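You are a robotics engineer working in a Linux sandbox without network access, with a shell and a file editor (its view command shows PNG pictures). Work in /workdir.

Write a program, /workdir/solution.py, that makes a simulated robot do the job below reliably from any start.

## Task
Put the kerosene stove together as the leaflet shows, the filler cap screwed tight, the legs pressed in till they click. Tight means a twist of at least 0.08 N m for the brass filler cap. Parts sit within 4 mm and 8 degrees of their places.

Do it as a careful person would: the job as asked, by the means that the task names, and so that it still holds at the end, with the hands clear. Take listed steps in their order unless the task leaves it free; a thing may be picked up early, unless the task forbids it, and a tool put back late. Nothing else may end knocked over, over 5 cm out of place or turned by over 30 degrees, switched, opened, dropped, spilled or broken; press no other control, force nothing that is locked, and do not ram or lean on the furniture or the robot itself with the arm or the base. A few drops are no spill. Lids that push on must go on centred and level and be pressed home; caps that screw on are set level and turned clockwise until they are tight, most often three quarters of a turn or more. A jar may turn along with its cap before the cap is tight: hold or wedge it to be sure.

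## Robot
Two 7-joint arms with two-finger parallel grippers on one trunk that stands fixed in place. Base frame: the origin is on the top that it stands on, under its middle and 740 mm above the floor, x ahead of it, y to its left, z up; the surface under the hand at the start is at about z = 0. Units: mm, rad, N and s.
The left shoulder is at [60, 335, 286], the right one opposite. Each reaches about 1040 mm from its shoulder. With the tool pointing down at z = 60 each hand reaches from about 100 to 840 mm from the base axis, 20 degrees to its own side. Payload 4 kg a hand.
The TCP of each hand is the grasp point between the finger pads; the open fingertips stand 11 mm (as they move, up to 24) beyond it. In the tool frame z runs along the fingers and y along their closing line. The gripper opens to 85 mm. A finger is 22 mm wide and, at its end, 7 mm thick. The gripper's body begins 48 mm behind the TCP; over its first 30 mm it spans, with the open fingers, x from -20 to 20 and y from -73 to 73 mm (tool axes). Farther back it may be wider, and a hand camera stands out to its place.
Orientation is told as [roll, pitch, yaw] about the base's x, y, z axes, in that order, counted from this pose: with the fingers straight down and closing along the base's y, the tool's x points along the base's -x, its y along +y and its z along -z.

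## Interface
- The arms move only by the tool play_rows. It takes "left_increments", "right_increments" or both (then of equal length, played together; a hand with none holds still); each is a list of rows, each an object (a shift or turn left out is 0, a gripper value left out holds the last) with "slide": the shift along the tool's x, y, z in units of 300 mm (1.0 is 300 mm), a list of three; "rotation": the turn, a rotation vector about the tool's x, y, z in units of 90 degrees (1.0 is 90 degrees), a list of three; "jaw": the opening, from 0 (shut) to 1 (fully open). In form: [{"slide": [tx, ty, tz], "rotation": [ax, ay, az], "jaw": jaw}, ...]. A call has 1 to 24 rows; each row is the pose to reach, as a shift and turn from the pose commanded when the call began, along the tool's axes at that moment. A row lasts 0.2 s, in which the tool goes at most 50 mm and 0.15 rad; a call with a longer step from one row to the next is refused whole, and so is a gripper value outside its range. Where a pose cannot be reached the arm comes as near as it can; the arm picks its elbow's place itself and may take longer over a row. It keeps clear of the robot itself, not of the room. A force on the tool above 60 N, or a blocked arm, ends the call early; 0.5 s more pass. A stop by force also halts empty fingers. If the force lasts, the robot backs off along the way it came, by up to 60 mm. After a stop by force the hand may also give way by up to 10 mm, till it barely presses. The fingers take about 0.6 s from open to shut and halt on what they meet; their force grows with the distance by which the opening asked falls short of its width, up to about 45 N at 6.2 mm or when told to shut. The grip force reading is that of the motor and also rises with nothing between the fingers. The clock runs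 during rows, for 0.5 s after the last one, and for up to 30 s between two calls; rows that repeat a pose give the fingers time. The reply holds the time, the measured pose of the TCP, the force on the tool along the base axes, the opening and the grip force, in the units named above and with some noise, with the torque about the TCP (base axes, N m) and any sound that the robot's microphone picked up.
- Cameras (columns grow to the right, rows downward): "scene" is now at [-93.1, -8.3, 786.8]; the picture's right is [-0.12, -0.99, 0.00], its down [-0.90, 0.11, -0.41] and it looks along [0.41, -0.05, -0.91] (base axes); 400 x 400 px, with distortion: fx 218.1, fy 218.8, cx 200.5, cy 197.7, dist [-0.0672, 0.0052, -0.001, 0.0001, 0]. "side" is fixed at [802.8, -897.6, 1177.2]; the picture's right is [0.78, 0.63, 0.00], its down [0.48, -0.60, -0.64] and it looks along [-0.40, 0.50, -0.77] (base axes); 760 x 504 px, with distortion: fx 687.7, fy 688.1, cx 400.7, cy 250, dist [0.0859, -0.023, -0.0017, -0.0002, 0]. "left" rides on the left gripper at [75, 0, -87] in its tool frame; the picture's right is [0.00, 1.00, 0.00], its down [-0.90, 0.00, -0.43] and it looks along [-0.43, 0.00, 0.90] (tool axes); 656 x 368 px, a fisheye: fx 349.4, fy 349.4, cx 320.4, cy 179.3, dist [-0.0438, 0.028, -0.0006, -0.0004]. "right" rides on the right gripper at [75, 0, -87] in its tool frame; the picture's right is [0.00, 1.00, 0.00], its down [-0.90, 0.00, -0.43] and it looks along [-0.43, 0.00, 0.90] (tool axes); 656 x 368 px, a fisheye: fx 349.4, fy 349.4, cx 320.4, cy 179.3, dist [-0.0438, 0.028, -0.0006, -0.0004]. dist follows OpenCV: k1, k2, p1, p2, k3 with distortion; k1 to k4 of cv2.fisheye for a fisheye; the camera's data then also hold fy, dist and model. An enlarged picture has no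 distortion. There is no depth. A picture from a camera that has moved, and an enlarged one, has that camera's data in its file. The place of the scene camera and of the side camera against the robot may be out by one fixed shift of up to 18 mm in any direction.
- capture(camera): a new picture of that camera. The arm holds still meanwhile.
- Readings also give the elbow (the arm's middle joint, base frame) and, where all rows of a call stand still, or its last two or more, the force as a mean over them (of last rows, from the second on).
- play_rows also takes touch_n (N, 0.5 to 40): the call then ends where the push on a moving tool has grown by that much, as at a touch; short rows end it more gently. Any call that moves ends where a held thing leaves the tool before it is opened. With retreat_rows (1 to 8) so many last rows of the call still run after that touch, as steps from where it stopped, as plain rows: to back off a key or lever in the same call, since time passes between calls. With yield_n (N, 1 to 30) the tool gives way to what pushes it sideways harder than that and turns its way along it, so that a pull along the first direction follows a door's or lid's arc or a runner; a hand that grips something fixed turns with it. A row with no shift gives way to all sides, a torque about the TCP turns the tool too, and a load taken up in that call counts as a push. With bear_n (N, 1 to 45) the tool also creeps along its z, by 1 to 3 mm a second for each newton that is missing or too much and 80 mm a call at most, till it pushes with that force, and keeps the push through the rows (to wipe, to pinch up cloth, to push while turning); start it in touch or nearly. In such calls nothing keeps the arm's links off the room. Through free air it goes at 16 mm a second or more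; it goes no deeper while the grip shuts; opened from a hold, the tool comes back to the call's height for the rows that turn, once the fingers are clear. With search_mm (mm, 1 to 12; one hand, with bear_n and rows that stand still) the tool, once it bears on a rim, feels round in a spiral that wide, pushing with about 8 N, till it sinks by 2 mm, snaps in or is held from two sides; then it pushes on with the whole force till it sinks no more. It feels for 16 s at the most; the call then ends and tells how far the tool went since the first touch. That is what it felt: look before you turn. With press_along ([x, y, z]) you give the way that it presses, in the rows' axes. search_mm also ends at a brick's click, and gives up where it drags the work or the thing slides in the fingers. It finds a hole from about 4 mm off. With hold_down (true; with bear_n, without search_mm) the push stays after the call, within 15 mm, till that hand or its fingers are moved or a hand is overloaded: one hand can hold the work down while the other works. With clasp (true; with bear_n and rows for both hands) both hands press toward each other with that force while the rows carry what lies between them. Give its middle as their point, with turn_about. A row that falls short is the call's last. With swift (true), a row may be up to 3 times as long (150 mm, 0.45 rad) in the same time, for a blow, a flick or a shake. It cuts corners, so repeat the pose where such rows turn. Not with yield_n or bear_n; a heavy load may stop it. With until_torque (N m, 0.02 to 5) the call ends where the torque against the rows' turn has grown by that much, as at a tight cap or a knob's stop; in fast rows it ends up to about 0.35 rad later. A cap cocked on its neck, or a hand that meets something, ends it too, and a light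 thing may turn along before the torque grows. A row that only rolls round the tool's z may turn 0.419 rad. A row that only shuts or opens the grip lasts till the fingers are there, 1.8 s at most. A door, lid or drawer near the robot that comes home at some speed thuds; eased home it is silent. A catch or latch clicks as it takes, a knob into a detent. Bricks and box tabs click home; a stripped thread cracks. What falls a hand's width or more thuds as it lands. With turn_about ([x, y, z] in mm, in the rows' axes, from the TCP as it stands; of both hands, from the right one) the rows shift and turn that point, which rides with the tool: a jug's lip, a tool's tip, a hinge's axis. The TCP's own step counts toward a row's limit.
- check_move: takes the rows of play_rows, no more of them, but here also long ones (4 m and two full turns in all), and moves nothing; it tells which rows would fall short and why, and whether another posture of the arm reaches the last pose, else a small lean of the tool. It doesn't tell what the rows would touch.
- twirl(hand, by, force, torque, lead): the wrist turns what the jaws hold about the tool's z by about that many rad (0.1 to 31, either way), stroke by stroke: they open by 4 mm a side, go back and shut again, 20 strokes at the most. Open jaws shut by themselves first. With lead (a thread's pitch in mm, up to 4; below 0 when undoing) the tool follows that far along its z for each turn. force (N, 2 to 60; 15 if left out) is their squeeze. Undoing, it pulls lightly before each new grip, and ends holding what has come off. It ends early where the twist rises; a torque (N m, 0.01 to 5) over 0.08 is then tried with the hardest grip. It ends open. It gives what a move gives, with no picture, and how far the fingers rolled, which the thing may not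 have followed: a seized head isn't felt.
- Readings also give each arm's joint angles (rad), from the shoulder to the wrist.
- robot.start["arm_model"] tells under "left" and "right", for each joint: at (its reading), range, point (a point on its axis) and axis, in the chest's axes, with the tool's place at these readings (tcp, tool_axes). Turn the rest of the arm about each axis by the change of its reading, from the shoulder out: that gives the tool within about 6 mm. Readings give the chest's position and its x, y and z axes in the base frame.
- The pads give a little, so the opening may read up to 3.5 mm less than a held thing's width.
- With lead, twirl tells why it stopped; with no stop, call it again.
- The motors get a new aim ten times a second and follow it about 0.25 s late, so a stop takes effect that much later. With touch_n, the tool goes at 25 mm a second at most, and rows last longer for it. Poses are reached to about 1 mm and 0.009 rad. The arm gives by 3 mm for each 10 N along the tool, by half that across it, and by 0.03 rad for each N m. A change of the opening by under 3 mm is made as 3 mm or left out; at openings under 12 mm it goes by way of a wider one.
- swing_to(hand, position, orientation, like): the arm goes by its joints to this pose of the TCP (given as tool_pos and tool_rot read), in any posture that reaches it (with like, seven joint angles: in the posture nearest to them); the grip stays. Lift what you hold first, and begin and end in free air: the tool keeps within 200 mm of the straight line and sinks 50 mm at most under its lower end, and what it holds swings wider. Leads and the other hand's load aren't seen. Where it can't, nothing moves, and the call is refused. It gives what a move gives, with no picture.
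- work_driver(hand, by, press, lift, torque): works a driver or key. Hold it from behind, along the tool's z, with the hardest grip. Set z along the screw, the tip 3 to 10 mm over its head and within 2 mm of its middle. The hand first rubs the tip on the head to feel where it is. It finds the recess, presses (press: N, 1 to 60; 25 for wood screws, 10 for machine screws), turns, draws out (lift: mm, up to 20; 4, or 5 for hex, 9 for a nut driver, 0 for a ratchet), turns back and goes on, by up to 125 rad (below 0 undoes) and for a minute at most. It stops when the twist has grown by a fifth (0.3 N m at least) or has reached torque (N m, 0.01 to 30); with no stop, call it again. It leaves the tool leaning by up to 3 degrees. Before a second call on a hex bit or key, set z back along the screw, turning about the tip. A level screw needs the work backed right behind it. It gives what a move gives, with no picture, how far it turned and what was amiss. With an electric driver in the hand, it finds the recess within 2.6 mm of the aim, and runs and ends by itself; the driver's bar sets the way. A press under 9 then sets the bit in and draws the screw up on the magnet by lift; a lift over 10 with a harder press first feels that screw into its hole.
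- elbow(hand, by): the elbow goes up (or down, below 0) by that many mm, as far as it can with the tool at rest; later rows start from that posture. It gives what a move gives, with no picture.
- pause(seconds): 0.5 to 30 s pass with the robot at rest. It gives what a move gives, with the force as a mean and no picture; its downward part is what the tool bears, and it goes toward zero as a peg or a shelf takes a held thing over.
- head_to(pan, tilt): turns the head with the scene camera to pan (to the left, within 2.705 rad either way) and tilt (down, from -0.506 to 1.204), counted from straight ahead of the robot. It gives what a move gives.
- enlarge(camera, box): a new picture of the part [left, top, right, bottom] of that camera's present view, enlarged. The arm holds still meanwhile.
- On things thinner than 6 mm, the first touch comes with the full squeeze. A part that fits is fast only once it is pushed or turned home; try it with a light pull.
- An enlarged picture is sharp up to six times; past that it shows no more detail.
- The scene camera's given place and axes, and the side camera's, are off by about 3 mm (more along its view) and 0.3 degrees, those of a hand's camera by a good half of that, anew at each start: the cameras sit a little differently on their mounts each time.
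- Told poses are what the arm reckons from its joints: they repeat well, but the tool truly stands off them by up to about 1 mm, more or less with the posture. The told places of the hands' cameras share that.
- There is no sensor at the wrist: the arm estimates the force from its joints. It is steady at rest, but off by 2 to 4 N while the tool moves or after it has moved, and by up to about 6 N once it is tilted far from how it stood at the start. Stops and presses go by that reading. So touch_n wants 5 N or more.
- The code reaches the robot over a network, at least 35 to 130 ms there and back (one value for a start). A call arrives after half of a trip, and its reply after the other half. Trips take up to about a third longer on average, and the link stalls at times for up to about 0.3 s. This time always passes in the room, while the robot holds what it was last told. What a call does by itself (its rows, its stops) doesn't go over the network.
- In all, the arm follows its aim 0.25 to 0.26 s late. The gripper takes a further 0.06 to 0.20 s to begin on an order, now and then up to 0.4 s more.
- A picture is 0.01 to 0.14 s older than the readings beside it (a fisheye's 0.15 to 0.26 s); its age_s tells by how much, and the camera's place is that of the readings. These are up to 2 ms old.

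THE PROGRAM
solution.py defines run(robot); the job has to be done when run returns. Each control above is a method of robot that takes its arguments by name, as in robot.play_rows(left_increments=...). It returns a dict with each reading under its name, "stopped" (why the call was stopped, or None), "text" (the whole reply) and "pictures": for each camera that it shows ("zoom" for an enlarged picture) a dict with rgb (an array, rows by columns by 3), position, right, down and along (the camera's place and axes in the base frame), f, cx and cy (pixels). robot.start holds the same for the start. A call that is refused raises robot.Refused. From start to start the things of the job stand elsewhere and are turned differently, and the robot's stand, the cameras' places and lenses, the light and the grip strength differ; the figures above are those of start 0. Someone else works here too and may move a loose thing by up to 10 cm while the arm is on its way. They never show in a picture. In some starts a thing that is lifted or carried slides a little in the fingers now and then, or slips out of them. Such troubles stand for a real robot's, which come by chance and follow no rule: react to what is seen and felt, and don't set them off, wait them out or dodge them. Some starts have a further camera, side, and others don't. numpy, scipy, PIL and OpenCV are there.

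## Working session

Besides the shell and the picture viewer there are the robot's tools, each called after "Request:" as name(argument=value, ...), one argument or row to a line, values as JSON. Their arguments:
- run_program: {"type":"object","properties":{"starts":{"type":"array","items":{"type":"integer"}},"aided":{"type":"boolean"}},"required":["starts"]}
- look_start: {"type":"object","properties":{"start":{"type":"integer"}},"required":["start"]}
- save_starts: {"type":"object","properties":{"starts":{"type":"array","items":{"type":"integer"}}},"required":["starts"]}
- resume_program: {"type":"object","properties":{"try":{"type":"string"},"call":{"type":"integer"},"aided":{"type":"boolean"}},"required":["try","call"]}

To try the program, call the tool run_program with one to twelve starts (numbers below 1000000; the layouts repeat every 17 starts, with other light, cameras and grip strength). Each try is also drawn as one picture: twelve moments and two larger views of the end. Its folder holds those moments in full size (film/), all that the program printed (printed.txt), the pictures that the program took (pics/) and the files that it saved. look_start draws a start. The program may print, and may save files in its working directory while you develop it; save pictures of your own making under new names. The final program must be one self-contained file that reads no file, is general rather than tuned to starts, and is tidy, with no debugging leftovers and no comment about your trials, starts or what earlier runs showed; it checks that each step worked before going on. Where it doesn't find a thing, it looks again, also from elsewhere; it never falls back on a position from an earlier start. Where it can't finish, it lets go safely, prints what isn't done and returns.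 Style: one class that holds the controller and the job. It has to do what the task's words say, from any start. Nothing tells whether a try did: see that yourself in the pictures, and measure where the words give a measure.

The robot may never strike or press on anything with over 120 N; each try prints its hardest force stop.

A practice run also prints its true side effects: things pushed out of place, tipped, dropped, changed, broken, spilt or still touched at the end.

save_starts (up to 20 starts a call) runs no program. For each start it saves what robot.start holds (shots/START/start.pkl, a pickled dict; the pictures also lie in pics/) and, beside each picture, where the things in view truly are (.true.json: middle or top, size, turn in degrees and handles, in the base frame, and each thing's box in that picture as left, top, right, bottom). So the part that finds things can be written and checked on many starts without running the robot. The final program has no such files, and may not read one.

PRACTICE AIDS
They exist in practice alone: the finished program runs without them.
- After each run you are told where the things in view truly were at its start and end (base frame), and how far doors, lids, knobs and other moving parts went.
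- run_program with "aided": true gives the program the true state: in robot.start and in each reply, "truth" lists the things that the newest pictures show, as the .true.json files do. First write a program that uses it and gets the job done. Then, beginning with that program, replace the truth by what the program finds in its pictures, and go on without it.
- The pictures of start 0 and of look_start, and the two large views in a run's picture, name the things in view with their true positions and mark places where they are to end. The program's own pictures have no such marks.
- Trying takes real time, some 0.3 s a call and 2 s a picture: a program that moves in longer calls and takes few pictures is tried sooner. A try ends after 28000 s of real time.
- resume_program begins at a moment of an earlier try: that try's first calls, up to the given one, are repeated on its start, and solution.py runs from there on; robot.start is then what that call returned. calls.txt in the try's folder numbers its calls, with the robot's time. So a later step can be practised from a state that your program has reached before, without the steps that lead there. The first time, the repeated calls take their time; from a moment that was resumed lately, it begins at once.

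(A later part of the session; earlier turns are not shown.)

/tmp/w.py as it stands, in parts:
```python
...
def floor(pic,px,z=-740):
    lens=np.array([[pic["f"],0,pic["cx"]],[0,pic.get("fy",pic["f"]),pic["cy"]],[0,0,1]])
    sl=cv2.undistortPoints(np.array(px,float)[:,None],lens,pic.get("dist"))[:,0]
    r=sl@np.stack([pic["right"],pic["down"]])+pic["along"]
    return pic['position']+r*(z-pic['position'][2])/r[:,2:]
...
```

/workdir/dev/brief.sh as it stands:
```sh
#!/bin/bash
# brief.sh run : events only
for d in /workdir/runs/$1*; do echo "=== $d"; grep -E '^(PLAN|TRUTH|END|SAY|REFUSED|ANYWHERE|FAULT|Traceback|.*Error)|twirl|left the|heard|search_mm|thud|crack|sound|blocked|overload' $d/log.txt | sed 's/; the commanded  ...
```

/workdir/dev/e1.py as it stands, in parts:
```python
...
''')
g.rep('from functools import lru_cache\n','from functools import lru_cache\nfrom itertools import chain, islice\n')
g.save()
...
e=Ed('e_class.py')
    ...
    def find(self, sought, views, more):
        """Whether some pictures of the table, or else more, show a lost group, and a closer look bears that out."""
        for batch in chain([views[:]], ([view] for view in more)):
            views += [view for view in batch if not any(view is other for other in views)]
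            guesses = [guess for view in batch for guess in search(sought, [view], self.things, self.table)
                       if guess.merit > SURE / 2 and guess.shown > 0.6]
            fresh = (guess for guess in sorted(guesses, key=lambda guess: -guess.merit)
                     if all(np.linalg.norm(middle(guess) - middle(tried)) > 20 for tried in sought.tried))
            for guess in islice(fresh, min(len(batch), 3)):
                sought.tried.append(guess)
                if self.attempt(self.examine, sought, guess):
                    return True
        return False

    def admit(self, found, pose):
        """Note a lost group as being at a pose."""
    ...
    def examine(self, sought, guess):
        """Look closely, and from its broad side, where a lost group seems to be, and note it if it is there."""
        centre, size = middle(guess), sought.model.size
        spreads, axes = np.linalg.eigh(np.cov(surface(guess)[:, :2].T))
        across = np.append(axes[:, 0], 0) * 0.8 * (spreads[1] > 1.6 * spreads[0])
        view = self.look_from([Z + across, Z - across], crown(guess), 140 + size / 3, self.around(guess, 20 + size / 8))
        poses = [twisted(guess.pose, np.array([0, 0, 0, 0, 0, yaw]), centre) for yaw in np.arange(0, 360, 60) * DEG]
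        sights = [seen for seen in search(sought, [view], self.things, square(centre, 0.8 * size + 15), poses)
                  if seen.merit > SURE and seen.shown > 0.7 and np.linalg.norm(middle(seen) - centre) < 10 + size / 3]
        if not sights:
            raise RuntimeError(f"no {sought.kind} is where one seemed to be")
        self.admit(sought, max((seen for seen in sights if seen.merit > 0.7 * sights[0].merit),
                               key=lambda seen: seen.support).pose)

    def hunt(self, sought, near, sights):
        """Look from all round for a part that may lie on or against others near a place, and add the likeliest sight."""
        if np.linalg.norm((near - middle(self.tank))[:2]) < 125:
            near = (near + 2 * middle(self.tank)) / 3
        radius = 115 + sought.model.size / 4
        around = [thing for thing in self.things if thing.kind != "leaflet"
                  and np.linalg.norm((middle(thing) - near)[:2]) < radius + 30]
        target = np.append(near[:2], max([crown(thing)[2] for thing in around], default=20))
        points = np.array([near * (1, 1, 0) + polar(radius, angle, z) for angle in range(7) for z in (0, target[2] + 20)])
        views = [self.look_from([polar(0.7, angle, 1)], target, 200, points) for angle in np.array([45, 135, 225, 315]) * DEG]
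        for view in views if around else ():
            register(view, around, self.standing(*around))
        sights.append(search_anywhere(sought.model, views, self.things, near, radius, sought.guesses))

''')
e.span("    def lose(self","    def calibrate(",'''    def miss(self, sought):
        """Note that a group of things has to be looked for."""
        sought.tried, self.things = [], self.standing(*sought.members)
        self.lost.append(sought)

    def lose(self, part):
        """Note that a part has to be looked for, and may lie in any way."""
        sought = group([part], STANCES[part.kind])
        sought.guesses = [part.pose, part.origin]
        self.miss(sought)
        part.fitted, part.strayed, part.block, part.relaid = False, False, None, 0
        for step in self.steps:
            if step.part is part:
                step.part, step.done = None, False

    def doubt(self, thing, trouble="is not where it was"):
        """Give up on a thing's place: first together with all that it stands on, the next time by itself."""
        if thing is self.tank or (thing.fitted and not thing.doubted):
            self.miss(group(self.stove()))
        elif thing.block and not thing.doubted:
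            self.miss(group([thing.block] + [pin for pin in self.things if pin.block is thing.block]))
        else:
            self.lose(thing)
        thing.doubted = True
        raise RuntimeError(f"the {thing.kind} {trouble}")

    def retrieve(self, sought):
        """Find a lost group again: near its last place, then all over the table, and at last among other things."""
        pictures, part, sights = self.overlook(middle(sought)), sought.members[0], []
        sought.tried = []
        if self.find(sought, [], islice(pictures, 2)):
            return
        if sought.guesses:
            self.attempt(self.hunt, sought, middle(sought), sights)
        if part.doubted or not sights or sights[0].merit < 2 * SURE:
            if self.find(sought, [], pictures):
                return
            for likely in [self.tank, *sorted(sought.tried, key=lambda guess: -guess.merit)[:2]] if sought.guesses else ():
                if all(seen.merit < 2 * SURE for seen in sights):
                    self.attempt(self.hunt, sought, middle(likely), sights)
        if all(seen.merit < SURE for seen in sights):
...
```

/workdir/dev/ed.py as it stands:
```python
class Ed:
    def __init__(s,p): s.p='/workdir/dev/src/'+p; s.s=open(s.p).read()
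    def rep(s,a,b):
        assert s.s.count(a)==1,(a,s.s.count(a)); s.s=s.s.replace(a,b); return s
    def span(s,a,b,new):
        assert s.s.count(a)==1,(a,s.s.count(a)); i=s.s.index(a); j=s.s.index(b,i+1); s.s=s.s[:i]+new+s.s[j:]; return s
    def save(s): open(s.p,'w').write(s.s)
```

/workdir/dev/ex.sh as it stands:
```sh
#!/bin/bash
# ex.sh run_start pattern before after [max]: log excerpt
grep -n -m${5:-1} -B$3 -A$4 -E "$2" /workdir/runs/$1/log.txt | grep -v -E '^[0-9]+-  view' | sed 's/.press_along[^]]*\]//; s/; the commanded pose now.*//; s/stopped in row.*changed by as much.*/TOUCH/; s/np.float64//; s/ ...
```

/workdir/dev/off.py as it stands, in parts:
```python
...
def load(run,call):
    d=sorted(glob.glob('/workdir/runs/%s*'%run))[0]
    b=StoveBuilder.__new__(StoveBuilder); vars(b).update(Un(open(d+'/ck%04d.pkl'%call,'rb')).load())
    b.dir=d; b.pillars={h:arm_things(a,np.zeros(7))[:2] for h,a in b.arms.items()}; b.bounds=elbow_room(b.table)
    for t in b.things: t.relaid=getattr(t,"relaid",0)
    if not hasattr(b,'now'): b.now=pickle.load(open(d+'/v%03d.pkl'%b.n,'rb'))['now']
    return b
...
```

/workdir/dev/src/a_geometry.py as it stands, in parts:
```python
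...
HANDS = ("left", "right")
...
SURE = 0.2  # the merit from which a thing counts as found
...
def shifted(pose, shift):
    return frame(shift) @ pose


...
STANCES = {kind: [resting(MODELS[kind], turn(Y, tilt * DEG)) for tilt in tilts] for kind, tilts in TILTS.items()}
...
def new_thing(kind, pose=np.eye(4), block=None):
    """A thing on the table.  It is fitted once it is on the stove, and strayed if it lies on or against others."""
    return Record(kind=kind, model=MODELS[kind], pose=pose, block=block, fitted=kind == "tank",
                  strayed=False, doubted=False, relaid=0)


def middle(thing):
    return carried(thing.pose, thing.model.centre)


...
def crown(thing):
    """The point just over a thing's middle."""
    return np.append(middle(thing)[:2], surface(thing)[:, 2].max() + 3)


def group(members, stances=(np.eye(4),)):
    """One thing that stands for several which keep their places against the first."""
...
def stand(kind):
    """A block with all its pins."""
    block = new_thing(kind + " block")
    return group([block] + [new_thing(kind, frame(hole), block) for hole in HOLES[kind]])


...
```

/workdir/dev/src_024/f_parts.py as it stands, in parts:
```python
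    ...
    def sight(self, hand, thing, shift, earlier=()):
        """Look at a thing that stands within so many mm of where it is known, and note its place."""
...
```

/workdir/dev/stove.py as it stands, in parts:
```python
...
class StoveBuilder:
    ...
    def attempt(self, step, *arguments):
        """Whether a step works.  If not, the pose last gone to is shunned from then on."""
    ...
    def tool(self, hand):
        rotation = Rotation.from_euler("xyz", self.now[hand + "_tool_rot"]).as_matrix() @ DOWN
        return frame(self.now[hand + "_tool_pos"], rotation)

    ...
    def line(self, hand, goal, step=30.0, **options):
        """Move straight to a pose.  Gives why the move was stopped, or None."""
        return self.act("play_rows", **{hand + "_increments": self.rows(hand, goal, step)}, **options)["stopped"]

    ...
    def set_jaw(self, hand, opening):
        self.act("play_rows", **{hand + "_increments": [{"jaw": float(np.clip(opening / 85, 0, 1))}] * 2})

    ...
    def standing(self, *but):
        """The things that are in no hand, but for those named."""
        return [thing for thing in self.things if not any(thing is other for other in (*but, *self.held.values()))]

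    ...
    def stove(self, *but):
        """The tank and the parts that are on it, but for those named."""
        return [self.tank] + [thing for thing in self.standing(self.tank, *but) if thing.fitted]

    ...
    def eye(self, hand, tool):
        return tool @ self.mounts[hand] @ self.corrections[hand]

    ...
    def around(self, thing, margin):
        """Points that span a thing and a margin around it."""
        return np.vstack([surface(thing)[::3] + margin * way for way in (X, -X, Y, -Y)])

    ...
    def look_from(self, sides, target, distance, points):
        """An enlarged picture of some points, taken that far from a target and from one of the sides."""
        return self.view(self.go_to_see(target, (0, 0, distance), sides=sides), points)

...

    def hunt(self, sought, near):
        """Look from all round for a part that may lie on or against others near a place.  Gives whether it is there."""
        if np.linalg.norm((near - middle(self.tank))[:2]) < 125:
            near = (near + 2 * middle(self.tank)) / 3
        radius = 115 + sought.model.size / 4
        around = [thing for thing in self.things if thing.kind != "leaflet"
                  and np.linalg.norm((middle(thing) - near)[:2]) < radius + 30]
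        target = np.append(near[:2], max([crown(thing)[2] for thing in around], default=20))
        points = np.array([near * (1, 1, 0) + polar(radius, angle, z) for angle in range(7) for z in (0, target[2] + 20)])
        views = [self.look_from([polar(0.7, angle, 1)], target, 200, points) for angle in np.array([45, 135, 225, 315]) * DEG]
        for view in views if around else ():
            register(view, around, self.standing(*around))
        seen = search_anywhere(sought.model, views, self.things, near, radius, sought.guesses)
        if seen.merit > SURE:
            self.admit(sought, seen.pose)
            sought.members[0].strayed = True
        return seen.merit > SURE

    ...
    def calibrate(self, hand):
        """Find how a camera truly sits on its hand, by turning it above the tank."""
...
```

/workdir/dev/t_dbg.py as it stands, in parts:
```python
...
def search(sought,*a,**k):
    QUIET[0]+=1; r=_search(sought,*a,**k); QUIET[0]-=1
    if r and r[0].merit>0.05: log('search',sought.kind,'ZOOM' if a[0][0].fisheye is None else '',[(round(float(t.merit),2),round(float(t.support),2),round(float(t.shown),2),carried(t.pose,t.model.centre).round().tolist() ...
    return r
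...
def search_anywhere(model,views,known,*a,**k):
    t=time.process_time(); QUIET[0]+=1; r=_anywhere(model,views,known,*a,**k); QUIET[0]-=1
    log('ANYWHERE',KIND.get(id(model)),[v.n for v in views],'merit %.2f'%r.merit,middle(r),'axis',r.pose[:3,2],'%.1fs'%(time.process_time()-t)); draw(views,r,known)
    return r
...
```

```bash
cd /workdir/dev; python3 - <<'E'
s=open('e1.py').read()
i=s.index('e.span("    def lose(self","    def calibrate("')
s=s[:i]
s=s.replace('''    def hunt(self, sought, near, sights):
        """Look from all round for a part that may lie on or against others near a place, and add the likeliest sight."""''','''    def hunt(self, sought, near):
        """Look from all round for a part that may lie on or against others near a place, and note the likeliest sight."""''')
s=s.replace('''        sights.append(search_anywhere(sought.model, views, self.things, near, radius, sought.guesses))''','''        guesses = [sought.pose, sought.members[0].origin]
        sought.sights.append(search_anywhere(sought.model, views, self.things, near, radius, guesses))''')
s=s.replace('''        view = self.look_from([Z + across, Z - across], crown(guess), 140 + size / 3, self.around(guess, 20 + size / 8))
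''','''        away = max(140 + size / 3, self.floor() + 60 - crown(guess)[2])
        view = self.look_from([Z + across, Z - across], crown(guess), away, self.around(guess, 20 + size / 8))
''')
s=s.replace('''        for batch in chain([views[:]], ([view] for view in more)):
            views += [view for view in batch if not any(view is other for other in views)]
            guesses = [guess for view in batch for guess in search(sought, [view], self.things, self.table)
                       if guess.merit > SURE / 2 and guess.shown > 0.6]
            fresh = (guess for guess in sorted(guesses, key=lambda guess: -guess.merit)
                     if all(np.linalg.norm(middle(guess) - middle(tried)) > 20 for tried in sought.tried))
            for guess in islice(fresh, min(len(batch), 3)):
                sought.tried.append(guess)
                if self.attempt(self.examine, sought, guess):
                    return True
        return False
''','''        batch = list(views)
        while True:
            guesses = [guess for view in batch for guess in search(sought, [view], self.things, self.table)
                       if guess.merit > SURE / 2 and guess.shown > 0.6]
            fresh = (guess for guess in sorted(guesses, key=lambda guess: -guess.merit)
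                     if all(np.linalg.norm(middle(guess) - middle(tried)) > 20 for tried in sought.tried))
            for guess in islice(fresh, min(len(batch) + 1, 3)):
                sought.tried.append(guess)
                if self.attempt(self.examine, sought, guess):
                    return True
            batch = list(islice(more, 1))
            if not batch:
                return False
            views += batch
''')
s=s.replace("import chain, islice","import islice")
s+='''e.span("    def lose(self","    def calibrate(",\'\'\'    def miss(self, sought):
        """Note that a group of things has to be looked for."""
        self.things = self.standing(*sought.members)
        self.lost.append(sought)

    def lose(self, part):
        """Note that a part has to be looked for by itself."""
        self.miss(group([part]))
        part.fitted, part.strayed, part.block, part.relaid = False, False, None, 0
        for step in self.steps:
            if step.part is part:
                step.part, step.done = None, False

    def doubt(self, thing, trouble="is not where it was"):
        """Give up on a thing's place: first together with all that it stands on, the next time by itself."""
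        if thing is self.tank or (thing.fitted and not thing.doubts):
            self.miss(group(self.stove()))
        elif thing.block and not thing.doubts:
            self.miss(group([thing.block] + [pin for pin in self.things if pin.block is thing.block]))
        else:
            self.lose(thing)
        thing.doubts += 1
        raise RuntimeError(f"the {thing.kind} {trouble}")

    def retrieve(self, sought):
        """Find a lost group again: near its last place, then all over the table, and a part also among other things."""
        pictures, part, can_fall = self.overlook(middle(sought)), sought.members[0], sought.kind in STANCES
        sought.stances, sought.tried, sought.sights = STANCES.get(sought.kind, sought.stances), [], []

        def unsure(merit):
            return all(seen.merit < merit for seen in sought.sights)

        if self.find(sought, [], islice(pictures, 2)):
            return
        if can_fall:
            self.attempt(self.hunt, sought, middle(sought))
        if (unsure(2 * SURE) or part.doubts > 1) and self.find(sought, [], pictures):
            return
        for likely in [self.tank, *sorted(sought.tried, key=lambda guess: -guess.merit)[:2]]:
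            if can_fall and unsure(2 * SURE):
                self.attempt(self.hunt, sought, middle(likely))
        if unsure(SURE):
            raise RuntimeError(f"the {sought.kind} cannot be found")
        self.admit(sought, max(sought.sights, key=lambda seen: seen.merit).pose)
        part.strayed = True

    def survey(self):
        """Look over the table and find what is on it: large things first, as bits of them resemble the small ones."""
        for hand in HANDS:
            self.set_jaw(hand, 85)
            self.line(hand, shifted(self.tool(hand), Z * max(0, 370 - self.tool(hand)[2, 3])))
        singles = ("ring", "wide tube", "narrow tube", "spreader", "cap", "rest", "rest", "rest")
        self.lost = [group([new_thing("leaflet")]), stand("leg"), group([self.tank]), stand("wick"),
                     *(group([new_thing(kind)]) for kind in singles)]
        leaflet, views, pictures = self.lost[0], [], self.overlook()
        for view in pictures:
            views.append(view)
            sights = search(leaflet, views, [], self.table) if len(views) >= 8 else []
            if sights and sights[0].merit > SURE * 8 / len(views) and sights[0].shown > 0.8:
                break
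        else:
            raise RuntimeError("the leaflet cannot be found")
        self.admit(leaflet, sights[0].pose)
        for sought in list(self.lost):
            if self.find(sought, views, pictures) and sought.kind == "tank":
                for hand in HANDS:
                    self.attempt(self.calibrate, hand)

\'\'\')
e.save()
g=Ed('a_geometry.py')
g.rep("""pose=pose, block=block, fitted=kind == "tank",
                  strayed=False, doubted=False, relaid=0)""","""pose=pose, origin=pose, block=block, fitted=kind == "tank",
                  strayed=False, doubts=0, relaid=0)""")
g.rep("def group(members, stances=(np.eye(4),)):","def group(members):")
g.rep("members=members, places=places, stances=stances)","members=members, places=places,\\n                  stances=[np.eye(4)], tried=[])")
g.save()
f=Ed('f_parts.py')
f.rep("step.part.doubted, step.part.block = True, False, False, None","step.part.doubts, step.part.block = True, False, 0, None")
f.rep("""                self.retrieve(sought)
                self.lost = [other for other in self.lost if other is not sought]
""","""                self.retrieve(sought)
""")
f.rep("""        raise RuntimeError(f"no {step.kind} can be reached")""","""        return self.doubt(min(loose, key=lambda part: part.doubts), "cannot be reached")""")
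f.save()
'''
open('e1.py','w').write(s)
E
python3 e1.py; grep -n "doubted\|self.floor\b[^(]\|guesses" src/*.py; ./build.sh t_dbg.py t_a.py
```

```text
src/b_vision2.py:147:def search(sought, views, known, area, guesses=()):
src/b_vision2.py:149:    model, found, poses = sought.model, [], list(guesses)
src/b_vision2.py:226:def search_anywhere(model, views, known, centre, radius, guesses=()):
src/b_vision2.py:230:    for pose in [*guesses, *likely_anywhere(model, volume, 30)]:
src/e_class.py:347:            guesses = [guess for view in batch for guess in search(sought, [view], self.things, self.table)
src/e_class.py:349:            fresh = (guess for guess in sorted(guesses, key=lambda guess: -guess.merit)
src/e_class.py:396:        guesses = [sought.pose, sought.members[0].origin]
src/e_class.py:397:        sought.sights.append(search_anywhere(sought.model, views, self.things, near, radius, guesses))
```

```bash
cd /workdir/dev; cat > e1.py <<'E'
from ed import Ed
e=Ed('e_class.py')
e.rep('''        self.things = self.standing(*sought.members)
        self.lost.append''','''        self.things = [thing for thing in self.things if not any(thing is member for member in sought.members)]
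        self.lost.append''')
e.rep('''                for hand in HANDS:
                    self.attempt(self.calibrate, hand)
''','''                all(self.attempt(self.calibrate, hand) for hand in HANDS)
''')
e.save()
E
python3 e1.py; sed -i 's/    for t in b.things: t.relaid=getattr(t,"relaid",0)/    vars(b).pop("floor",0)\n    for t in b.things+[m for s in b.lost for m in s.members]: t.relaid=getattr(t,"relaid",0); t.doubts=getattr(t,"doubts",0); t.origin=getattr(t,"origin",t.pose)/' off.py; ./build.sh t_dbg.py t_a.py; ./ex.sh 024_start9 'SAY the spreader slipped' 12 3; grep -E "REFUSED" /workdir/runs/024_start9/log.txt | cut -c1-500
```

```text
  #383 598.6 play_ l [451.1, 388.2, 144.5] [0.002, -0.003, 1.833] F [0.1, -0.6, 1.0] w 27.6   
  fit spreader [81] s=0.71 at [451.21 389.51  -0.02] moved [-0.04  0.28 -0.02] [0. 0. 0.]
  #386 601.1 play_ l [451.4, 389.1, 57.7] [0.002, -0.003, 1.833] F [0.3, 0.5, 2.8] w 27.6   
  fit spreader [81, 82] s=0.63 at [451.17 389.68  -0.74] moved [-0.03  0.17 -0.72] [0. 0. 0.]
  #389 603.2 play_ l [451.6, 389.9, 56.2] [0.0, -0.003, 1.833] F [1.1, 0.1, 2.9] w 27.6   
  #390 604.9 play_ l [451.2, 389.9, 35.0] [0.0, -0.003, 1.833] F [1.9, -0.4, 3.0] w 27.6 {'touch_n': 9}  
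  #391 606.2 play_ l [451.1, 389.9, 35.0] [0.0, -0.003, 1.833] F [1.7, 0.0, 3.0] w 15.6   
  #392 608.6 play_ l [451.0, 390.0, 80.5] [0.0, -0.003, 1.833] F [0.2, -2.0, -1.2] w 15.6 {'touch_n': 20}  
  #393 609.9 play_ l [451.1, 390.1, 140.7] [0.0, -0.003, 1.833] F [1.1, -1.2, 0.4] w 15.6   
  #394 613.3 swing l [316.1, 53.6, 209.4] [0.0, -0.003, 0.794] F [2.2, -0.2, 0.5] w 0.0  [0.848, 0.272, 0.031, 1.876, -0.007, 0.993, 1.534] stopped (left hand): the held thing left the tool; the commanded pose 
537:SAY the spreader slipped out of the left hand
  #395 614.7 play_ l [316.2, 53.7, 209.4] [0.0, -0.004, 0.796] F [2.2, -0.3, 0.3] w 6.0   
  #396 617.6 play_ l [315.8, 54.0, 270.0] [0.0, -0.002, 0.796] F [0.0, 0.2, 0.5] w 6.0 {'touch_n': 15}  
CHECKPOINT 396 step 8 spreader try 2 clock 617.6
REFUSED swing_to {'hand': 'left', 'position': [181.15526880223177, 26.939845675180806, 162.91854758558384], 'orientation': [0.0007752886854532788, 0.78753830900986, 0.002951452211686442], 'like': [0.7235912619851071, 0.6457258947016844, 1.3918094127133758e-16, 1.797094497103965, -0.5003806178624498, 1.370291173966983, 2.6902028974943266]}
```

Request:
run_program(
  starts=[4,12,14,15,16,8],
  aided=true,
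)

```text
start 4: the program ran to its end; ended at 1354 s after 699 calls; force stops 0; side effects: none; picture: runs/025_start4/film.png
truly, at the start (base frame, mm): stiff wick middle [219.0, 353.0, 33.0], turned -76.0 degrees; stiff wick middle [257.0, 363.0, 33.0], turned -76.0 degrees; stiff wick middle [228.0, 314.0, 33.0], turned -76.0 degrees; stiff wick middle [267.0, 324.0, 33.0], turned -76.0 degrees; stiff wick middle [238.0, 276.0, 33.0], turned -76.0 degrees; stiff wick middle [277.0, 285.0, 33.0], turned -76.0 degrees; narrow flame tube middle [325.0, 407.0, 40.0], turned 103.0 degrees; brass flame spreader middle [462.0, 555.0, 13.0], turned 23.0 degrees; wide flame tube middle [460.0, 395.0, 44.0], turned 53.0 degrees; stove top ring middle [377.0, -136.0, 8.0], turned -90.0 degrees; iron pot rest middle [135.0, -15.0, 15.0], turned -173.0 degrees; iron pot rest middle [54.0, -217.0, 15.0], turned 32.0 degrees; iron pot rest middle [165.0, -246.0, 15.0], turned 132.0 degrees; brass filler cap middle [239.0, 463.0, 9.0], turned -159.0 degrees; stove leg middle [252.0, -95.0, 74.0], turned -103.0 degrees; stove leg middle [242.0, -139.0, 74.0], turned -103.0 degrees
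truly, at the end (base frame, mm): stiff wick middle [282.0, 63.0, 79.0], turned 0.0 degrees; stiff wick middle [311.0, 81.0, 79.0], turned -105.0 degrees; stiff wick middle [252.0, 115.0, 79.0], turned -122.0 degrees; stiff wick middle [253.0, 80.0, 79.0], turned -90.0 degrees; stiff wick middle [281.0, 131.0, 79.0], turned -90.0 degrees; stiff wick middle [311.0, 115.0, 79.0], turned -89.0 degrees; narrow flame tube middle [283.0, 97.0, 119.0], turned 47.0 degrees; brass flame spreader middle [282.0, 96.0, 165.0], turned -51.0 degrees; wide flame tube middle [283.0, 97.0, 123.0], turned 9.0 degrees; stove top ring middle [377.0, -136.0, 8.0], turned -90.0 degrees; iron pot rest middle [482.0, 124.0, 15.0], turned -90.0 degrees; iron pot rest middle [54.0, -217.0, 15.0], turned 32.0 degrees; iron pot rest middle [152.0, -259.0, 5.0], turned 134.0 degrees; brass filler cap middle [196.0, 96.0, 59.0], turned 147.0 degrees; stove leg middle [357.0, 98.0, 120.0], turned -179.0 degrees; stove leg middle [244.0, 162.0, 120.0], turned 91.0 degrees
the cap does not sit in its place
no cap is where one seemed to be
no cap is where one seemed to be
the narrow tube is not where it was
the leg does not sit in the hand as it did
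the leg does not go down where it should
the leg cannot be reached
the leg cannot be reached
the leg cannot be reached
the leg cannot be reached
the leg cannot be reached
the leg cannot be reached
the leg cannot be reached
the leg cannot be reached
the leg cannot be reached
the leg cannot be reached
giving up on the leg
Not done: leg, ring, rest, rest, rest

start 12: the program ran to its end; ended at 1223 s after 680 calls; force stops 0; side effects: none; picture: runs/025_start12/film.png
truly, at the start (base frame, mm): stiff wick middle [218.0, 325.0, 33.0], turned -113.0 degrees; stiff wick middle [255.0, 310.0, 33.0], turned -113.0 degrees; stiff wick middle [202.0, 288.0, 33.0], turned -113.0 degrees; stiff wick middle [239.0, 273.0, 33.0], turned -113.0 degrees; stiff wick middle [187.0, 251.0, 33.0], turned -113.0 degrees; stiff wick middle [224.0, 236.0, 33.0], turned -113.0 degrees; narrow flame tube middle [379.0, 237.0, 40.0], turned -128.0 degrees; brass flame spreader middle [326.0, 412.0, 13.0], turned 163.0 degrees; wide flame tube middle [485.0, 334.0, 44.0], turned 131.0 degrees; stove top ring middle [377.0, -207.0, 8.0], turned -90.0 degrees; iron pot rest middle [276.0, -324.0, 15.0], turned -46.0 degrees; iron pot rest middle [237.0, -348.0, 15.0], turned -107.0 degrees; iron pot rest middle [263.0, -411.0, 15.0], turned 42.0 degrees; brass filler cap middle [286.0, 473.0, 9.0], turned 8.0 degrees; stove leg middle [252.0, -163.0, 74.0], turned -127.0 degrees; stove leg middle [225.0, -199.0, 74.0], turned -127.0 degrees
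truly, at the end (base frame, mm): stiff wick middle [320.0, 12.0, 79.0], turned -135.0 degrees; stiff wick middle [291.0, -5.0, 79.0], turned -136.0 degrees; stiff wick middle [261.0, 12.0, 79.0], turned -136.0 degrees; stiff wick middle [262.0, 46.0, 79.0], turned -121.0 degrees; stiff wick middle [291.0, 63.0, 79.0], turned -136.0 degrees; stiff wick middle [320.0, 46.0, 79.0], turned -135.0 degrees; narrow flame tube middle [290.0, 28.0, 119.0], turned -129.0 degrees; brass flame spreader middle [290.0, 28.0, 165.0], turned 87.0 degrees; wide flame tube middle [291.0, 28.0, 123.0], turned 68.0 degrees; stove top ring middle [291.0, 28.0, 184.0], turned -91.0 degrees; iron pot rest middle [321.0, 80.0, 197.0], turned 59.0 degrees; iron pot rest middle [230.0, 29.0, 197.0], turned 179.0 degrees; iron pot rest middle [321.0, -25.0, 197.0], turned -61.0 degrees; brass filler cap middle [205.0, 29.0, 59.0], turned -66.0 degrees; stove leg middle [365.0, 28.0, 120.0], turned -31.0 degrees; stove leg middle [253.0, 93.0, 120.0], turned -45.0 degrees
the rest does not sit in its place
no rest is where one seemed to be
no rest is where one seemed to be
no rest is where one seemed to be
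no rest is where one seemed to be
The stove is together.

start 14: the program ran to its end; ended at 713 s after 387 calls; force stops 0; side effects: none; picture: runs/025_start14/film.png
truly, at the start (base frame, mm): stiff wick middle [106.0, 249.0, 33.0], turned -117.0 degrees; stiff wick middle [142.0, 232.0, 33.0], turned -117.0 degrees; stiff wick middle [89.0, 214.0, 33.0], turned -117.0 degrees; stiff wick middle [124.0, 196.0, 33.0], turned -117.0 degrees; stiff wick middle [71.0, 178.0, 33.0], turned -117.0 degrees; stiff wick middle [106.0, 160.0, 33.0], turned -117.0 degrees; narrow flame tube middle [421.0, 201.0, 40.0], turned 154.0 degrees; brass flame spreader middle [255.0, 348.0, 13.0], turned -44.0 degrees; wide flame tube middle [388.0, 332.0, 44.0], turned 141.0 degrees; stove top ring middle [377.0, -207.0, 8.0], turned -90.0 degrees; iron pot rest middle [262.0, -423.0, 15.0], turned -33.0 degrees; iron pot rest middle [143.0, -281.0, 15.0], turned 172.0 degrees; iron pot rest middle [214.0, -303.0, 15.0], turned 24.0 degrees; brass filler cap middle [487.0, 439.0, 9.0], turned -156.0 degrees; stove leg middle [134.0, -96.0, 74.0], turned -109.0 degrees; stove leg middle [120.0, -138.0, 74.0], turned -109.0 degrees
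truly, at the end (base frame, mm): stiff wick middle [321.0, 11.0, 79.0], turned -99.0 degrees; stiff wick middle [263.0, 46.0, 79.0], turned -135.0 degrees; stiff wick middle [374.0, -54.0, 4.0], turned -54.0 degrees; stiff wick middle [292.0, 62.0, 79.0], turned -136.0 degrees; stiff wick middle [263.0, 11.0, 79.0], turned -150.0 degrees; stiff wick middle [321.0, 45.0, 79.0], turned -150.0 degrees; narrow flame tube middle [292.0, 28.0, 119.0], turned 128.0 degrees; brass flame spreader middle [255.0, 348.0, 13.0], turned -44.0 degrees; wide flame tube middle [388.0, 332.0, 44.0], turned 141.0 degrees; stove top ring middle [377.0, -207.0, 8.0], turned -90.0 degrees; iron pot rest middle [262.0, -423.0, 15.0], turned -33.0 degrees; iron pot rest middle [143.0, -281.0, 15.0], turned 172.0 degrees; iron pot rest middle [214.0, -303.0, 15.0], turned 24.0 degrees; brass filler cap middle [206.0, 29.0, 59.0], turned 132.0 degrees; stove leg middle [134.0, -96.0, 74.0], turned -109.0 degrees; stove leg middle [120.0, -138.0, 74.0], turned -109.0 degrees
the right hand has no free way
the right hand has no free way
the right hand has no free way
the right hand has no free way
the right hand has no free way
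the right hand has no free way
the right hand has no free way
the right hand has no free way
the right hand has no free way
the right hand has no free way
the right hand has no free way
the right hand has no free way
giving up on the spreader
Not done: spreader, wide tube, leg, leg, leg, ring, rest, rest, rest

start 15: the program ran to its end; ended at 1393 s after 752 calls; force stops 0; side effects: none; picture: runs/025_start15/film.png
truly, at the start (base frame, mm): stiff wick middle [203.0, 285.0, 33.0], turned -124.0 degrees; stiff wick middle [236.0, 263.0, 33.0], turned -124.0 degrees; stiff wick middle [181.0, 252.0, 33.0], turned -124.0 degrees; stiff wick middle [214.0, 230.0, 33.0], turned -124.0 degrees; stiff wick middle [159.0, 219.0, 33.0], turned -124.0 degrees; stiff wick middle [192.0, 197.0, 33.0], turned -124.0 degrees; narrow flame tube middle [316.0, 305.0, 40.0], turned -118.0 degrees; brass flame spreader middle [271.0, 415.0, 13.0], turned -5.0 degrees; wide flame tube middle [480.0, 295.0, 44.0], turned 127.0 degrees; stove top ring middle [377.0, -207.0, 8.0], turned -90.0 degrees; iron pot rest middle [175.0, -407.0, 15.0], turned 19.0 degrees; iron pot rest middle [334.0, -419.0, 15.0], turned -72.0 degrees; iron pot rest middle [245.0, -390.0, 15.0], turned 180.0 degrees; brass filler cap middle [306.0, 488.0, 9.0], turned 125.0 degrees; stove leg middle [144.0, -58.0, 74.0], turned -53.0 degrees; stove leg middle [172.0, -94.0, 74.0], turned -53.0 degrees
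truly, at the end (base frame, mm): stiff wick middle [314.0, 4.0, 79.0], turned -153.0 degrees; stiff wick middle [255.0, 8.0, 79.0], turned -137.0 degrees; stiff wick middle [284.0, -11.0, 79.0], turned -153.0 degrees; stiff wick middle [286.0, 57.0, 79.0], turned -138.0 degrees; stiff wick middle [256.0, 41.0, 79.0], turned -137.0 degrees; stiff wick middle [315.0, 39.0, 79.0], turned -153.0 degrees; narrow flame tube middle [285.0, 23.0, 119.0], turned -135.0 degrees; brass flame spreader middle [285.0, 22.0, 165.0], turned -82.0 degrees; wide flame tube middle [285.0, 22.0, 123.0], turned 65.0 degrees; stove top ring middle [285.0, 23.0, 184.0], turned -91.0 degrees; iron pot rest middle [225.0, 24.0, 197.0], turned 179.0 degrees; iron pot rest middle [314.0, -30.0, 197.0], turned -61.0 degrees; iron pot rest middle [317.0, 74.0, 197.0], turned 59.0 degrees; brass filler cap middle [199.0, 26.0, 59.0], turned 9.0 degrees; stove leg middle [250.0, 89.0, 120.0], turned 89.0 degrees; stove leg middle [245.0, -41.0, 120.0], turned 115.0 degrees
no spreader is where one seemed to be
no spreader is where one seemed to be
the cap slipped out of the left hand
no spreader is where one seemed to be
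a place cannot be looked at
no spreader is where one seemed to be
no spreader is where one seemed to be
The stove is together.

start 16: the program ran to its end; ended at 1043 s after 614 calls; force stops 0; side effects: none; picture: runs/025_start16/film.png
truly, at the start (base frame, mm): stiff wick middle [230.0, 282.0, 33.0], turned -87.0 degrees; stiff wick middle [270.0, 285.0, 33.0], turned -87.0 degrees; stiff wick middle [232.0, 242.0, 33.0], turned -87.0 degrees; stiff wick middle [272.0, 245.0, 33.0], turned -87.0 degrees; stiff wick middle [234.0, 203.0, 33.0], turned -87.0 degrees; stiff wick middle [274.0, 205.0, 33.0], turned -87.0 degrees; narrow flame tube middle [519.0, 123.0, 40.0], turned -114.0 degrees; brass flame spreader middle [393.0, 426.0, 13.0], turned 81.0 degrees; wide flame tube middle [473.0, 310.0, 44.0], turned 27.0 degrees; stove top ring middle [412.0, -242.0, 8.0], turned -90.0 degrees; iron pot rest middle [168.0, -260.0, 15.0], turned -73.0 degrees; iron pot rest middle [282.0, -447.0, 15.0], turned -94.0 degrees; iron pot rest middle [251.0, -365.0, 15.0], turned 28.0 degrees; brass filler cap middle [294.0, 399.0, 9.0], turned 22.0 degrees; stove leg middle [145.0, -134.0, 74.0], turned -105.0 degrees; stove leg middle [133.0, -177.0, 74.0], turned -105.0 degrees
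truly, at the end (base frame, mm): stiff wick middle [358.0, -24.0, 79.0], turned -120.0 degrees; stiff wick middle [329.0, -41.0, 79.0], turned -105.0 degrees; stiff wick middle [299.0, -24.0, 79.0], turned -105.0 degrees; stiff wick middle [300.0, 10.0, 79.0], turned -105.0 degrees; stiff wick middle [329.0, 27.0, 79.0], turned -105.0 degrees; stiff wick middle [359.0, 10.0, 79.0], turned -105.0 degrees; narrow flame tube middle [329.0, -7.0, 119.0], turned -114.0 degrees; brass flame spreader middle [330.0, -6.0, 165.0], turned 20.0 degrees; wide flame tube middle [329.0, -7.0, 123.0], turned -20.0 degrees; stove top ring middle [329.0, -7.0, 184.0], turned -89.0 degrees; iron pot rest middle [358.0, 45.0, 197.0], turned 60.0 degrees; iron pot rest middle [359.0, -60.0, 197.0], turned -59.0 degrees; iron pot rest middle [268.0, -7.0, 197.0], turned -179.0 degrees; brass filler cap middle [243.0, -7.0, 59.0], turned 11.0 degrees; stove leg middle [404.0, -7.0, 120.0], turned -31.0 degrees; stove leg middle [292.0, 58.0, 120.0], turned -45.0 degrees
The stove is together.

start 8: the program ran to its end; ended at 2585 s after 1191 calls; force stops 0; side effects: ker top is still touched; picture: runs/025_start8/film.png
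truly, at the start (base frame, mm): stiff wick middle [103.0, 250.0, 33.0], turned -74.0 degrees; stiff wick middle [142.0, 261.0, 33.0], turned -74.0 degrees; stiff wick middle [114.0, 212.0, 33.0], turned -74.0 degrees; stiff wick middle [153.0, 223.0, 33.0], turned -74.0 degrees; stiff wick middle [125.0, 174.0, 33.0], turned -74.0 degrees; stiff wick middle [164.0, 185.0, 33.0], turned -74.0 degrees; narrow flame tube middle [413.0, 212.0, 40.0], turned 69.0 degrees; brass flame spreader middle [248.0, 500.0, 13.0], turned 113.0 degrees; wide flame tube middle [402.0, 384.0, 44.0], turned -47.0 degrees; stove top ring middle [377.0, -207.0, 8.0], turned -90.0 degrees; iron pot rest middle [227.0, -326.0, 15.0], turned 128.0 degrees; iron pot rest middle [386.0, -450.0, 15.0], turned -13.0 degrees; iron pot rest middle [295.0, -440.0, 15.0], turned 16.0 degrees; brass filler cap middle [179.0, 398.0, 9.0], turned -131.0 degrees; stove leg middle [216.0, -149.0, 74.0], turned -107.0 degrees; stove leg middle [203.0, -192.0, 74.0], turned -107.0 degrees
truly, at the end (base frame, mm): stiff wick middle [324.0, 14.0, 79.0], turned -67.0 degrees; stiff wick middle [358.0, -33.0, 54.0], turned -131.0 degrees; stiff wick middle [266.0, 12.0, 79.0], turned -102.0 degrees; stiff wick middle [264.0, 46.0, 79.0], turned -89.0 degrees; stiff wick middle [293.0, 64.0, 79.0], turned -88.0 degrees; stiff wick middle [323.0, 48.0, 79.0], turned -88.0 degrees; narrow flame tube middle [294.0, 29.0, 119.0], turned 43.0 degrees; brass flame spreader middle [294.0, 29.0, 165.0], turned 46.0 degrees; wide flame tube middle [295.0, 29.0, 123.0], turned -122.0 degrees; stove top ring middle [103.0, -9.0, 52.0], turned -83.0 degrees; iron pot rest middle [123.0, 7.0, 5.0], turned 77.0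 degrees; iron pot rest middle [381.0, -443.0, 10.0], turned -11.0 degrees; iron pot rest middle [123.0, -56.0, 5.0], turned 161.0 degrees; brass filler cap middle [208.0, 27.0, 59.0], turned -82.0 degrees; stove leg middle [369.0, 32.0, 120.0], turned 31.0 degrees; stove leg middle [255.0, 93.0, 120.0], turned 76.0 degrees
the rest does not sit in its place
the rest has slid too far in the fingers
the right hand fell short
the ring is not where it was
no tank is where one seemed to be
the tank cannot be found
no tank is where one seemed to be
the tank cannot be found
no tank is where one seemed to be
no tank is where one seemed to be
the tank cannot be found
no tank is where one seemed to be
no tank is where one seemed to be
the tank cannot be found
no tank is where one seemed to be
no tank is where one seemed to be
the tank cannot be found
no tank is where one seemed to be
the tank cannot be found
no tank is where one seemed to be
no tank is where one seemed to be
the tank cannot be found
no tank is where one seemed to be
the tank cannot be found
giving up on the rest
Not done: rest, rest
```

```bash
cd /workdir/dev; ./brief.sh 025_start14 200 | head -60; ./brief.sh 025_start8 200 | grep -v "^PLAN" | head -50
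```

```text
=== /workdir/runs/025_start14
PLAN cap [487.73 439.86   9.  ] 1 ('left', np.float64(1.3), 7, 'tilts', 0, 0) 0.3s
TRUTH [('brass filler cap', [205.0, 28.0, 65.0], 128.0, 0)] mine [205.75  28.19  64.98]
  #168 376.0 twirl l [205.8, 28.7, 79.2] [0.0, -0.005, -3.119] w 40.0 {'by': 0.5, 'force': 40, 'torque': 0.1, 'lead': 3.0}  fingers rolled: 0.017 | strokes: 3 | stopped: the twist at the wrist rose to
TRUTH [('brass filler cap', [206.0, 29.0, 59.0], 132.0, 0)] mine [207.16  28.74  58.98]
PLAN wick [106.97 160.19  33.  ] 2 ('right', np.float64(9.8), 7, 'tilts', 0, 0) 4.8s
TRUTH [('stiff wick', [321.0, 45.0, 79.0], -150.0, 0)] mine [322.4   44.59  78.9 ]
PLAN wick [124.78 196.    33.  ] 2 ('right', np.float64(9.3), 7, 'tilts', 0, 0) 3.6s
TRUTH [('stiff wick', [292.0, 62.0, 79.0], -136.0, 0)] mine [292.22  60.9   78.92]
PLAN wick [142.59 231.82  33.  ] 2 ('right', np.float64(10.9), 7, 'tilts', 0, 0) 3.2s
TRUTH [('stiff wick', [263.0, 46.0, 79.0], -135.0, 0)] mine [262.96  44.83  78.94]
PLAN wick [ 71.15 178.    33.  ] 2 ('right', np.float64(9.3), 7, 'tilts', 0, 0) 3.4s
TRUTH [('stiff wick', [263.0, 11.0, 79.0], -150.0, 0)] mine [263.14  10.02  78.94]
PLAN wick [ 88.96 213.82  33.  ] 2 ('right', np.float64(12.0), 5, 'tilts', 30, 30) 4.8s
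TRUTH [('stiff wick', [263.0, 11.0, 79.0], -150.0, 0)] mine [293.04  -7.26  78.92]
PLAN wick [106.77 249.63  33.  ] 2 ('right', np.float64(15.7), 4, 'tilts', 45, 45) 4.5s
TRUTH [('stiff wick', [321.0, 11.0, 79.0], -99.0, 0)] mine [321.29   9.77  78.9 ]
PLAN narrow tube [421.09 201.33  40.  ] 1 ('left', np.float64(0.8), 7, 'tilts', 0, 0) 0.2s
TRUTH [('narrow flame tube', [292.0, 28.0, 119.0], 128.0, 0)] mine [293.25  27.99 118.92]
PLAN spreader [256.02 347.93  12.5 ] 1 ('right', np.float64(4.6), 28, 'tilts', 0, 0) 1.8s
SAY the right hand has no free way
PLAN spreader [256.02 347.93  12.5 ] 1 ('right', np.float64(4.7), 28, 'tilts', 0, 0) 1.7s
SAY the right hand has no free way
PLAN spreader [256.02 347.93  12.5 ] 1 ('right', np.float64(4.7), 28, 'tilts', 0, 0) 1.7s
SAY the right hand has no free way
PLAN spreader [256.02 347.93  12.5 ] 1 ('right', np.float64(4.8), 28, 'tilts', 0, 0) 1.8s
SAY the right hand has no free way
PLAN spreader [256.02 347.93  12.5 ] 1 ('right', np.float64(4.8), 28, 'tilts', 0, 0) 1.9s
SAY the right hand has no free way
PLAN spreader [256.02 347.93  12.5 ] 1 ('right', np.float64(4.9), 28, 'tilts', 0, 0) 1.8s
SAY the right hand has no free way
PLAN spreader [256.02 347.93  12.5 ] 1 ('right', np.float64(4.9), 28, 'tilts', 0, 0) 1.8s
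SAY the right hand has no free way
PLAN spreader [256.02 347.93  12.5 ] 1 ('right', np.float64(5.0), 28, 'tilts', 0, 0) 1.9s
SAY the right hand has no free way
PLAN spreader [256.02 347.93  12.5 ] 1 ('right', np.float64(5.0), 28, 'tilts', 0, 0) 1.8s
SAY the right hand has no free way
PLAN spreader [256.02 347.93  12.5 ] 1 ('right', np.float64(5.1), 28, 'tilts', 0, 0) 1.9s
SAY the right hand has no free way
PLAN spreader [256.02 347.93  12.5 ] 1 ('right', np.float64(5.1), 28, 'tilts', 0, 0) 3.2s
SAY the right hand has no free way
PLAN spreader [256.02 347.93  12.5 ] 1 ('right', np.float64(7.5), 28, 'tilts', 0, 0) 3.6s
SAY the right hand has no free way
SAY giving up on the spreader
SAY Not done: spreader, wide tube, leg, leg, leg, ring, rest, rest, rest
END cpu 128.026716117 clock 713.1
=== /workdir/runs/025_start8
TRUTH [('brass filler cap', [206.0, 28.0, 65.0], -86.0, 0)] mine [206.98  28.52  64.6 ]
  #166 370.6 twirl r [206.9, 27.6, 79.5] [-0.007, -0.002, -0.043] w 40.5 {'by': 0.5, 'force': 40, 'torque': 0.1, 'lead': 3.0}  fingers rolled: 0.017 | strokes: 2 | stopped: the twist at the wrist rose
TRUTH [('brass filler cap', [206.0, 28.0, 59.0], -83.0, 0)] mine [207.7   28.06  58.6 ]
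TRUTH [('stiff wick', [321.0, 45.0, 79.0], -90.0, 0)] mine [322.71  45.16  78.8 ]
TRUTH [('stiff wick', [292.0, 63.0, 79.0], -90.0, 0)] mine [293.93  62.22  78.75]
TRUTH [('stiff wick', [262.0, 46.0, 79.0], -90.0, 0)] mine [263.53  45.66  78.7 ]
TRUTH [('stiff wick', [262.0, 11.0, 79.0], -105.0, 0)] mine [264.03  11.72  78.7 ]
TRUTH [('stiff wick', [262.0, 11.0, 79.0], -105.0, 0)] mine [293.43  -5.44  78.75]
TRUTH [('stiff wick', [322.0, 12.0, 79.0], -69.0, 0)] mine [323.42  10.89  78.8 ]
TRUTH [('narrow flame tube', [291.0, 29.0, 119.0], 39.0, 0)] mine [292.55  29.86 118.75]
TRUTH [('brass flame spreader', [291.0, 29.0, 165.0], 24.0, 0)] mine [292.3   29.88 164.25]
TRUTH [('wide flame tube', [292.0, 28.0, 123.0], -124.0, 0)] mine [293.22  29.3  122.75]
TRUTH [('stove leg', [367.0, 28.0, 121.0], 30.0, 0)] mine [367.75  29.13 119.88]
  #445 810.4 play_ l [368.2, 28.1, 204.3] [0.005, 0.007, -3.142] w 7.6 {'bear_n': 20, 'press_along': [-0.003999989333341867, 0.0, 0.9999920000106666]}  heard: snap
TRUTH [('stove leg', [254.0, 93.0, 121.0], 75.0, 0)] mine [254.62  93.51 119.68]
  #486 877.8 play_ l [254.5, 92.9, 200.0] [0.004, -0.007, -1.574] w 7.6 {'bear_n': 32, 'press_along': [0.009999833334166664, -0.008999428510316987, 0.9999095027150089]}  heard: snap
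TRUTH [('stiff wick', [262.0, 11.0, 79.0], -105.0, 0)] mine [255.47 -36.35 119.69]
  #530 947.9 play_ l [255.4, -36.7, 200.1] [-0.01, 0.007, 1.043] w 7.6 {'bear_n': 32, 'press_along': [-0.006999942833473392, 0.0139991996837536, 0.9998775041016487]}  heard: snap
TRUTH [('stove top ring', [292.0, 28.0, 184.0], -89.0, 0)] mine [292.12  29.   183.25]
  #581 1046.3 play_ l [325.5, 90.5, 218.4] [-0.031, -0.003, 1.04] w 9.2 {'bear_n': 9, 'press_along': [0.013999542671148512, 0.006999256850280214, 0.9998775041016488], 'search_mm': 3.5}  the left tool 
TRUTH [('iron pot rest', [324.0, 85.0, 196.0], 61.0, 4)] mine [323.03  83.32 196.8 ]
TRUTH [('iron pot rest', [233.0, 30.0, 202.0], -178.0, 4)] mine [236.19  29.45 196.64]
SAY the rest does not sit in its place
  #655 1195.5 play_ r [222.3, 26.3, 230.9] [0.024, -0.002, 0.042] w 8.8 {'bear_n': 9, 'press_along': [-0.009999833334166664, -0.025995770922970337, 0.99961203635581], 'search_mm': 3.5}  the right tool
  #667 1227.2 play_ r [226.5, 27.2, 229.6] [0.002, -0.004, 0.017] w 8.8 {'bear_n': 9, 'press_along': [0.0019999986666669337, -0.001999994666670933, 0.9999960000053334], 'search_mm': 3.5}  the right to
SAY the rest has slid too far in the fingers
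  #704 1297.8 play_ r [230.7, 20.7, 213.9] [-0.009, 0.005, -3.114] w 8.8   heard: thud
SAY the right hand fell short
  #705 1299.7 play_ r [231.2, 20.8, 266.0] [-0.005, 0.003, -3.114] w 8.8   heard: thud
SAY the ring is not where it was
SAY no tank is where one seemed to be
SAY the tank cannot be found
SAY no tank is where one seemed to be
SAY the tank cannot be found
SAY no tank is where one seemed to be
SAY no tank is where one seemed to be
SAY the tank cannot be found
SAY no tank is where one seemed to be
SAY no tank is where one seemed to be
SAY the tank cannot be found
SAY no tank is where one seemed to be
SAY no tank is where one seemed to be
SAY the tank cannot be found
SAY no tank is where one seemed to be
SAY the tank cannot be found
SAY no tank is where one seemed to be
SAY no tank is where one seemed to be
SAY the tank cannot be found
SAY no tank is where one seemed to be
```

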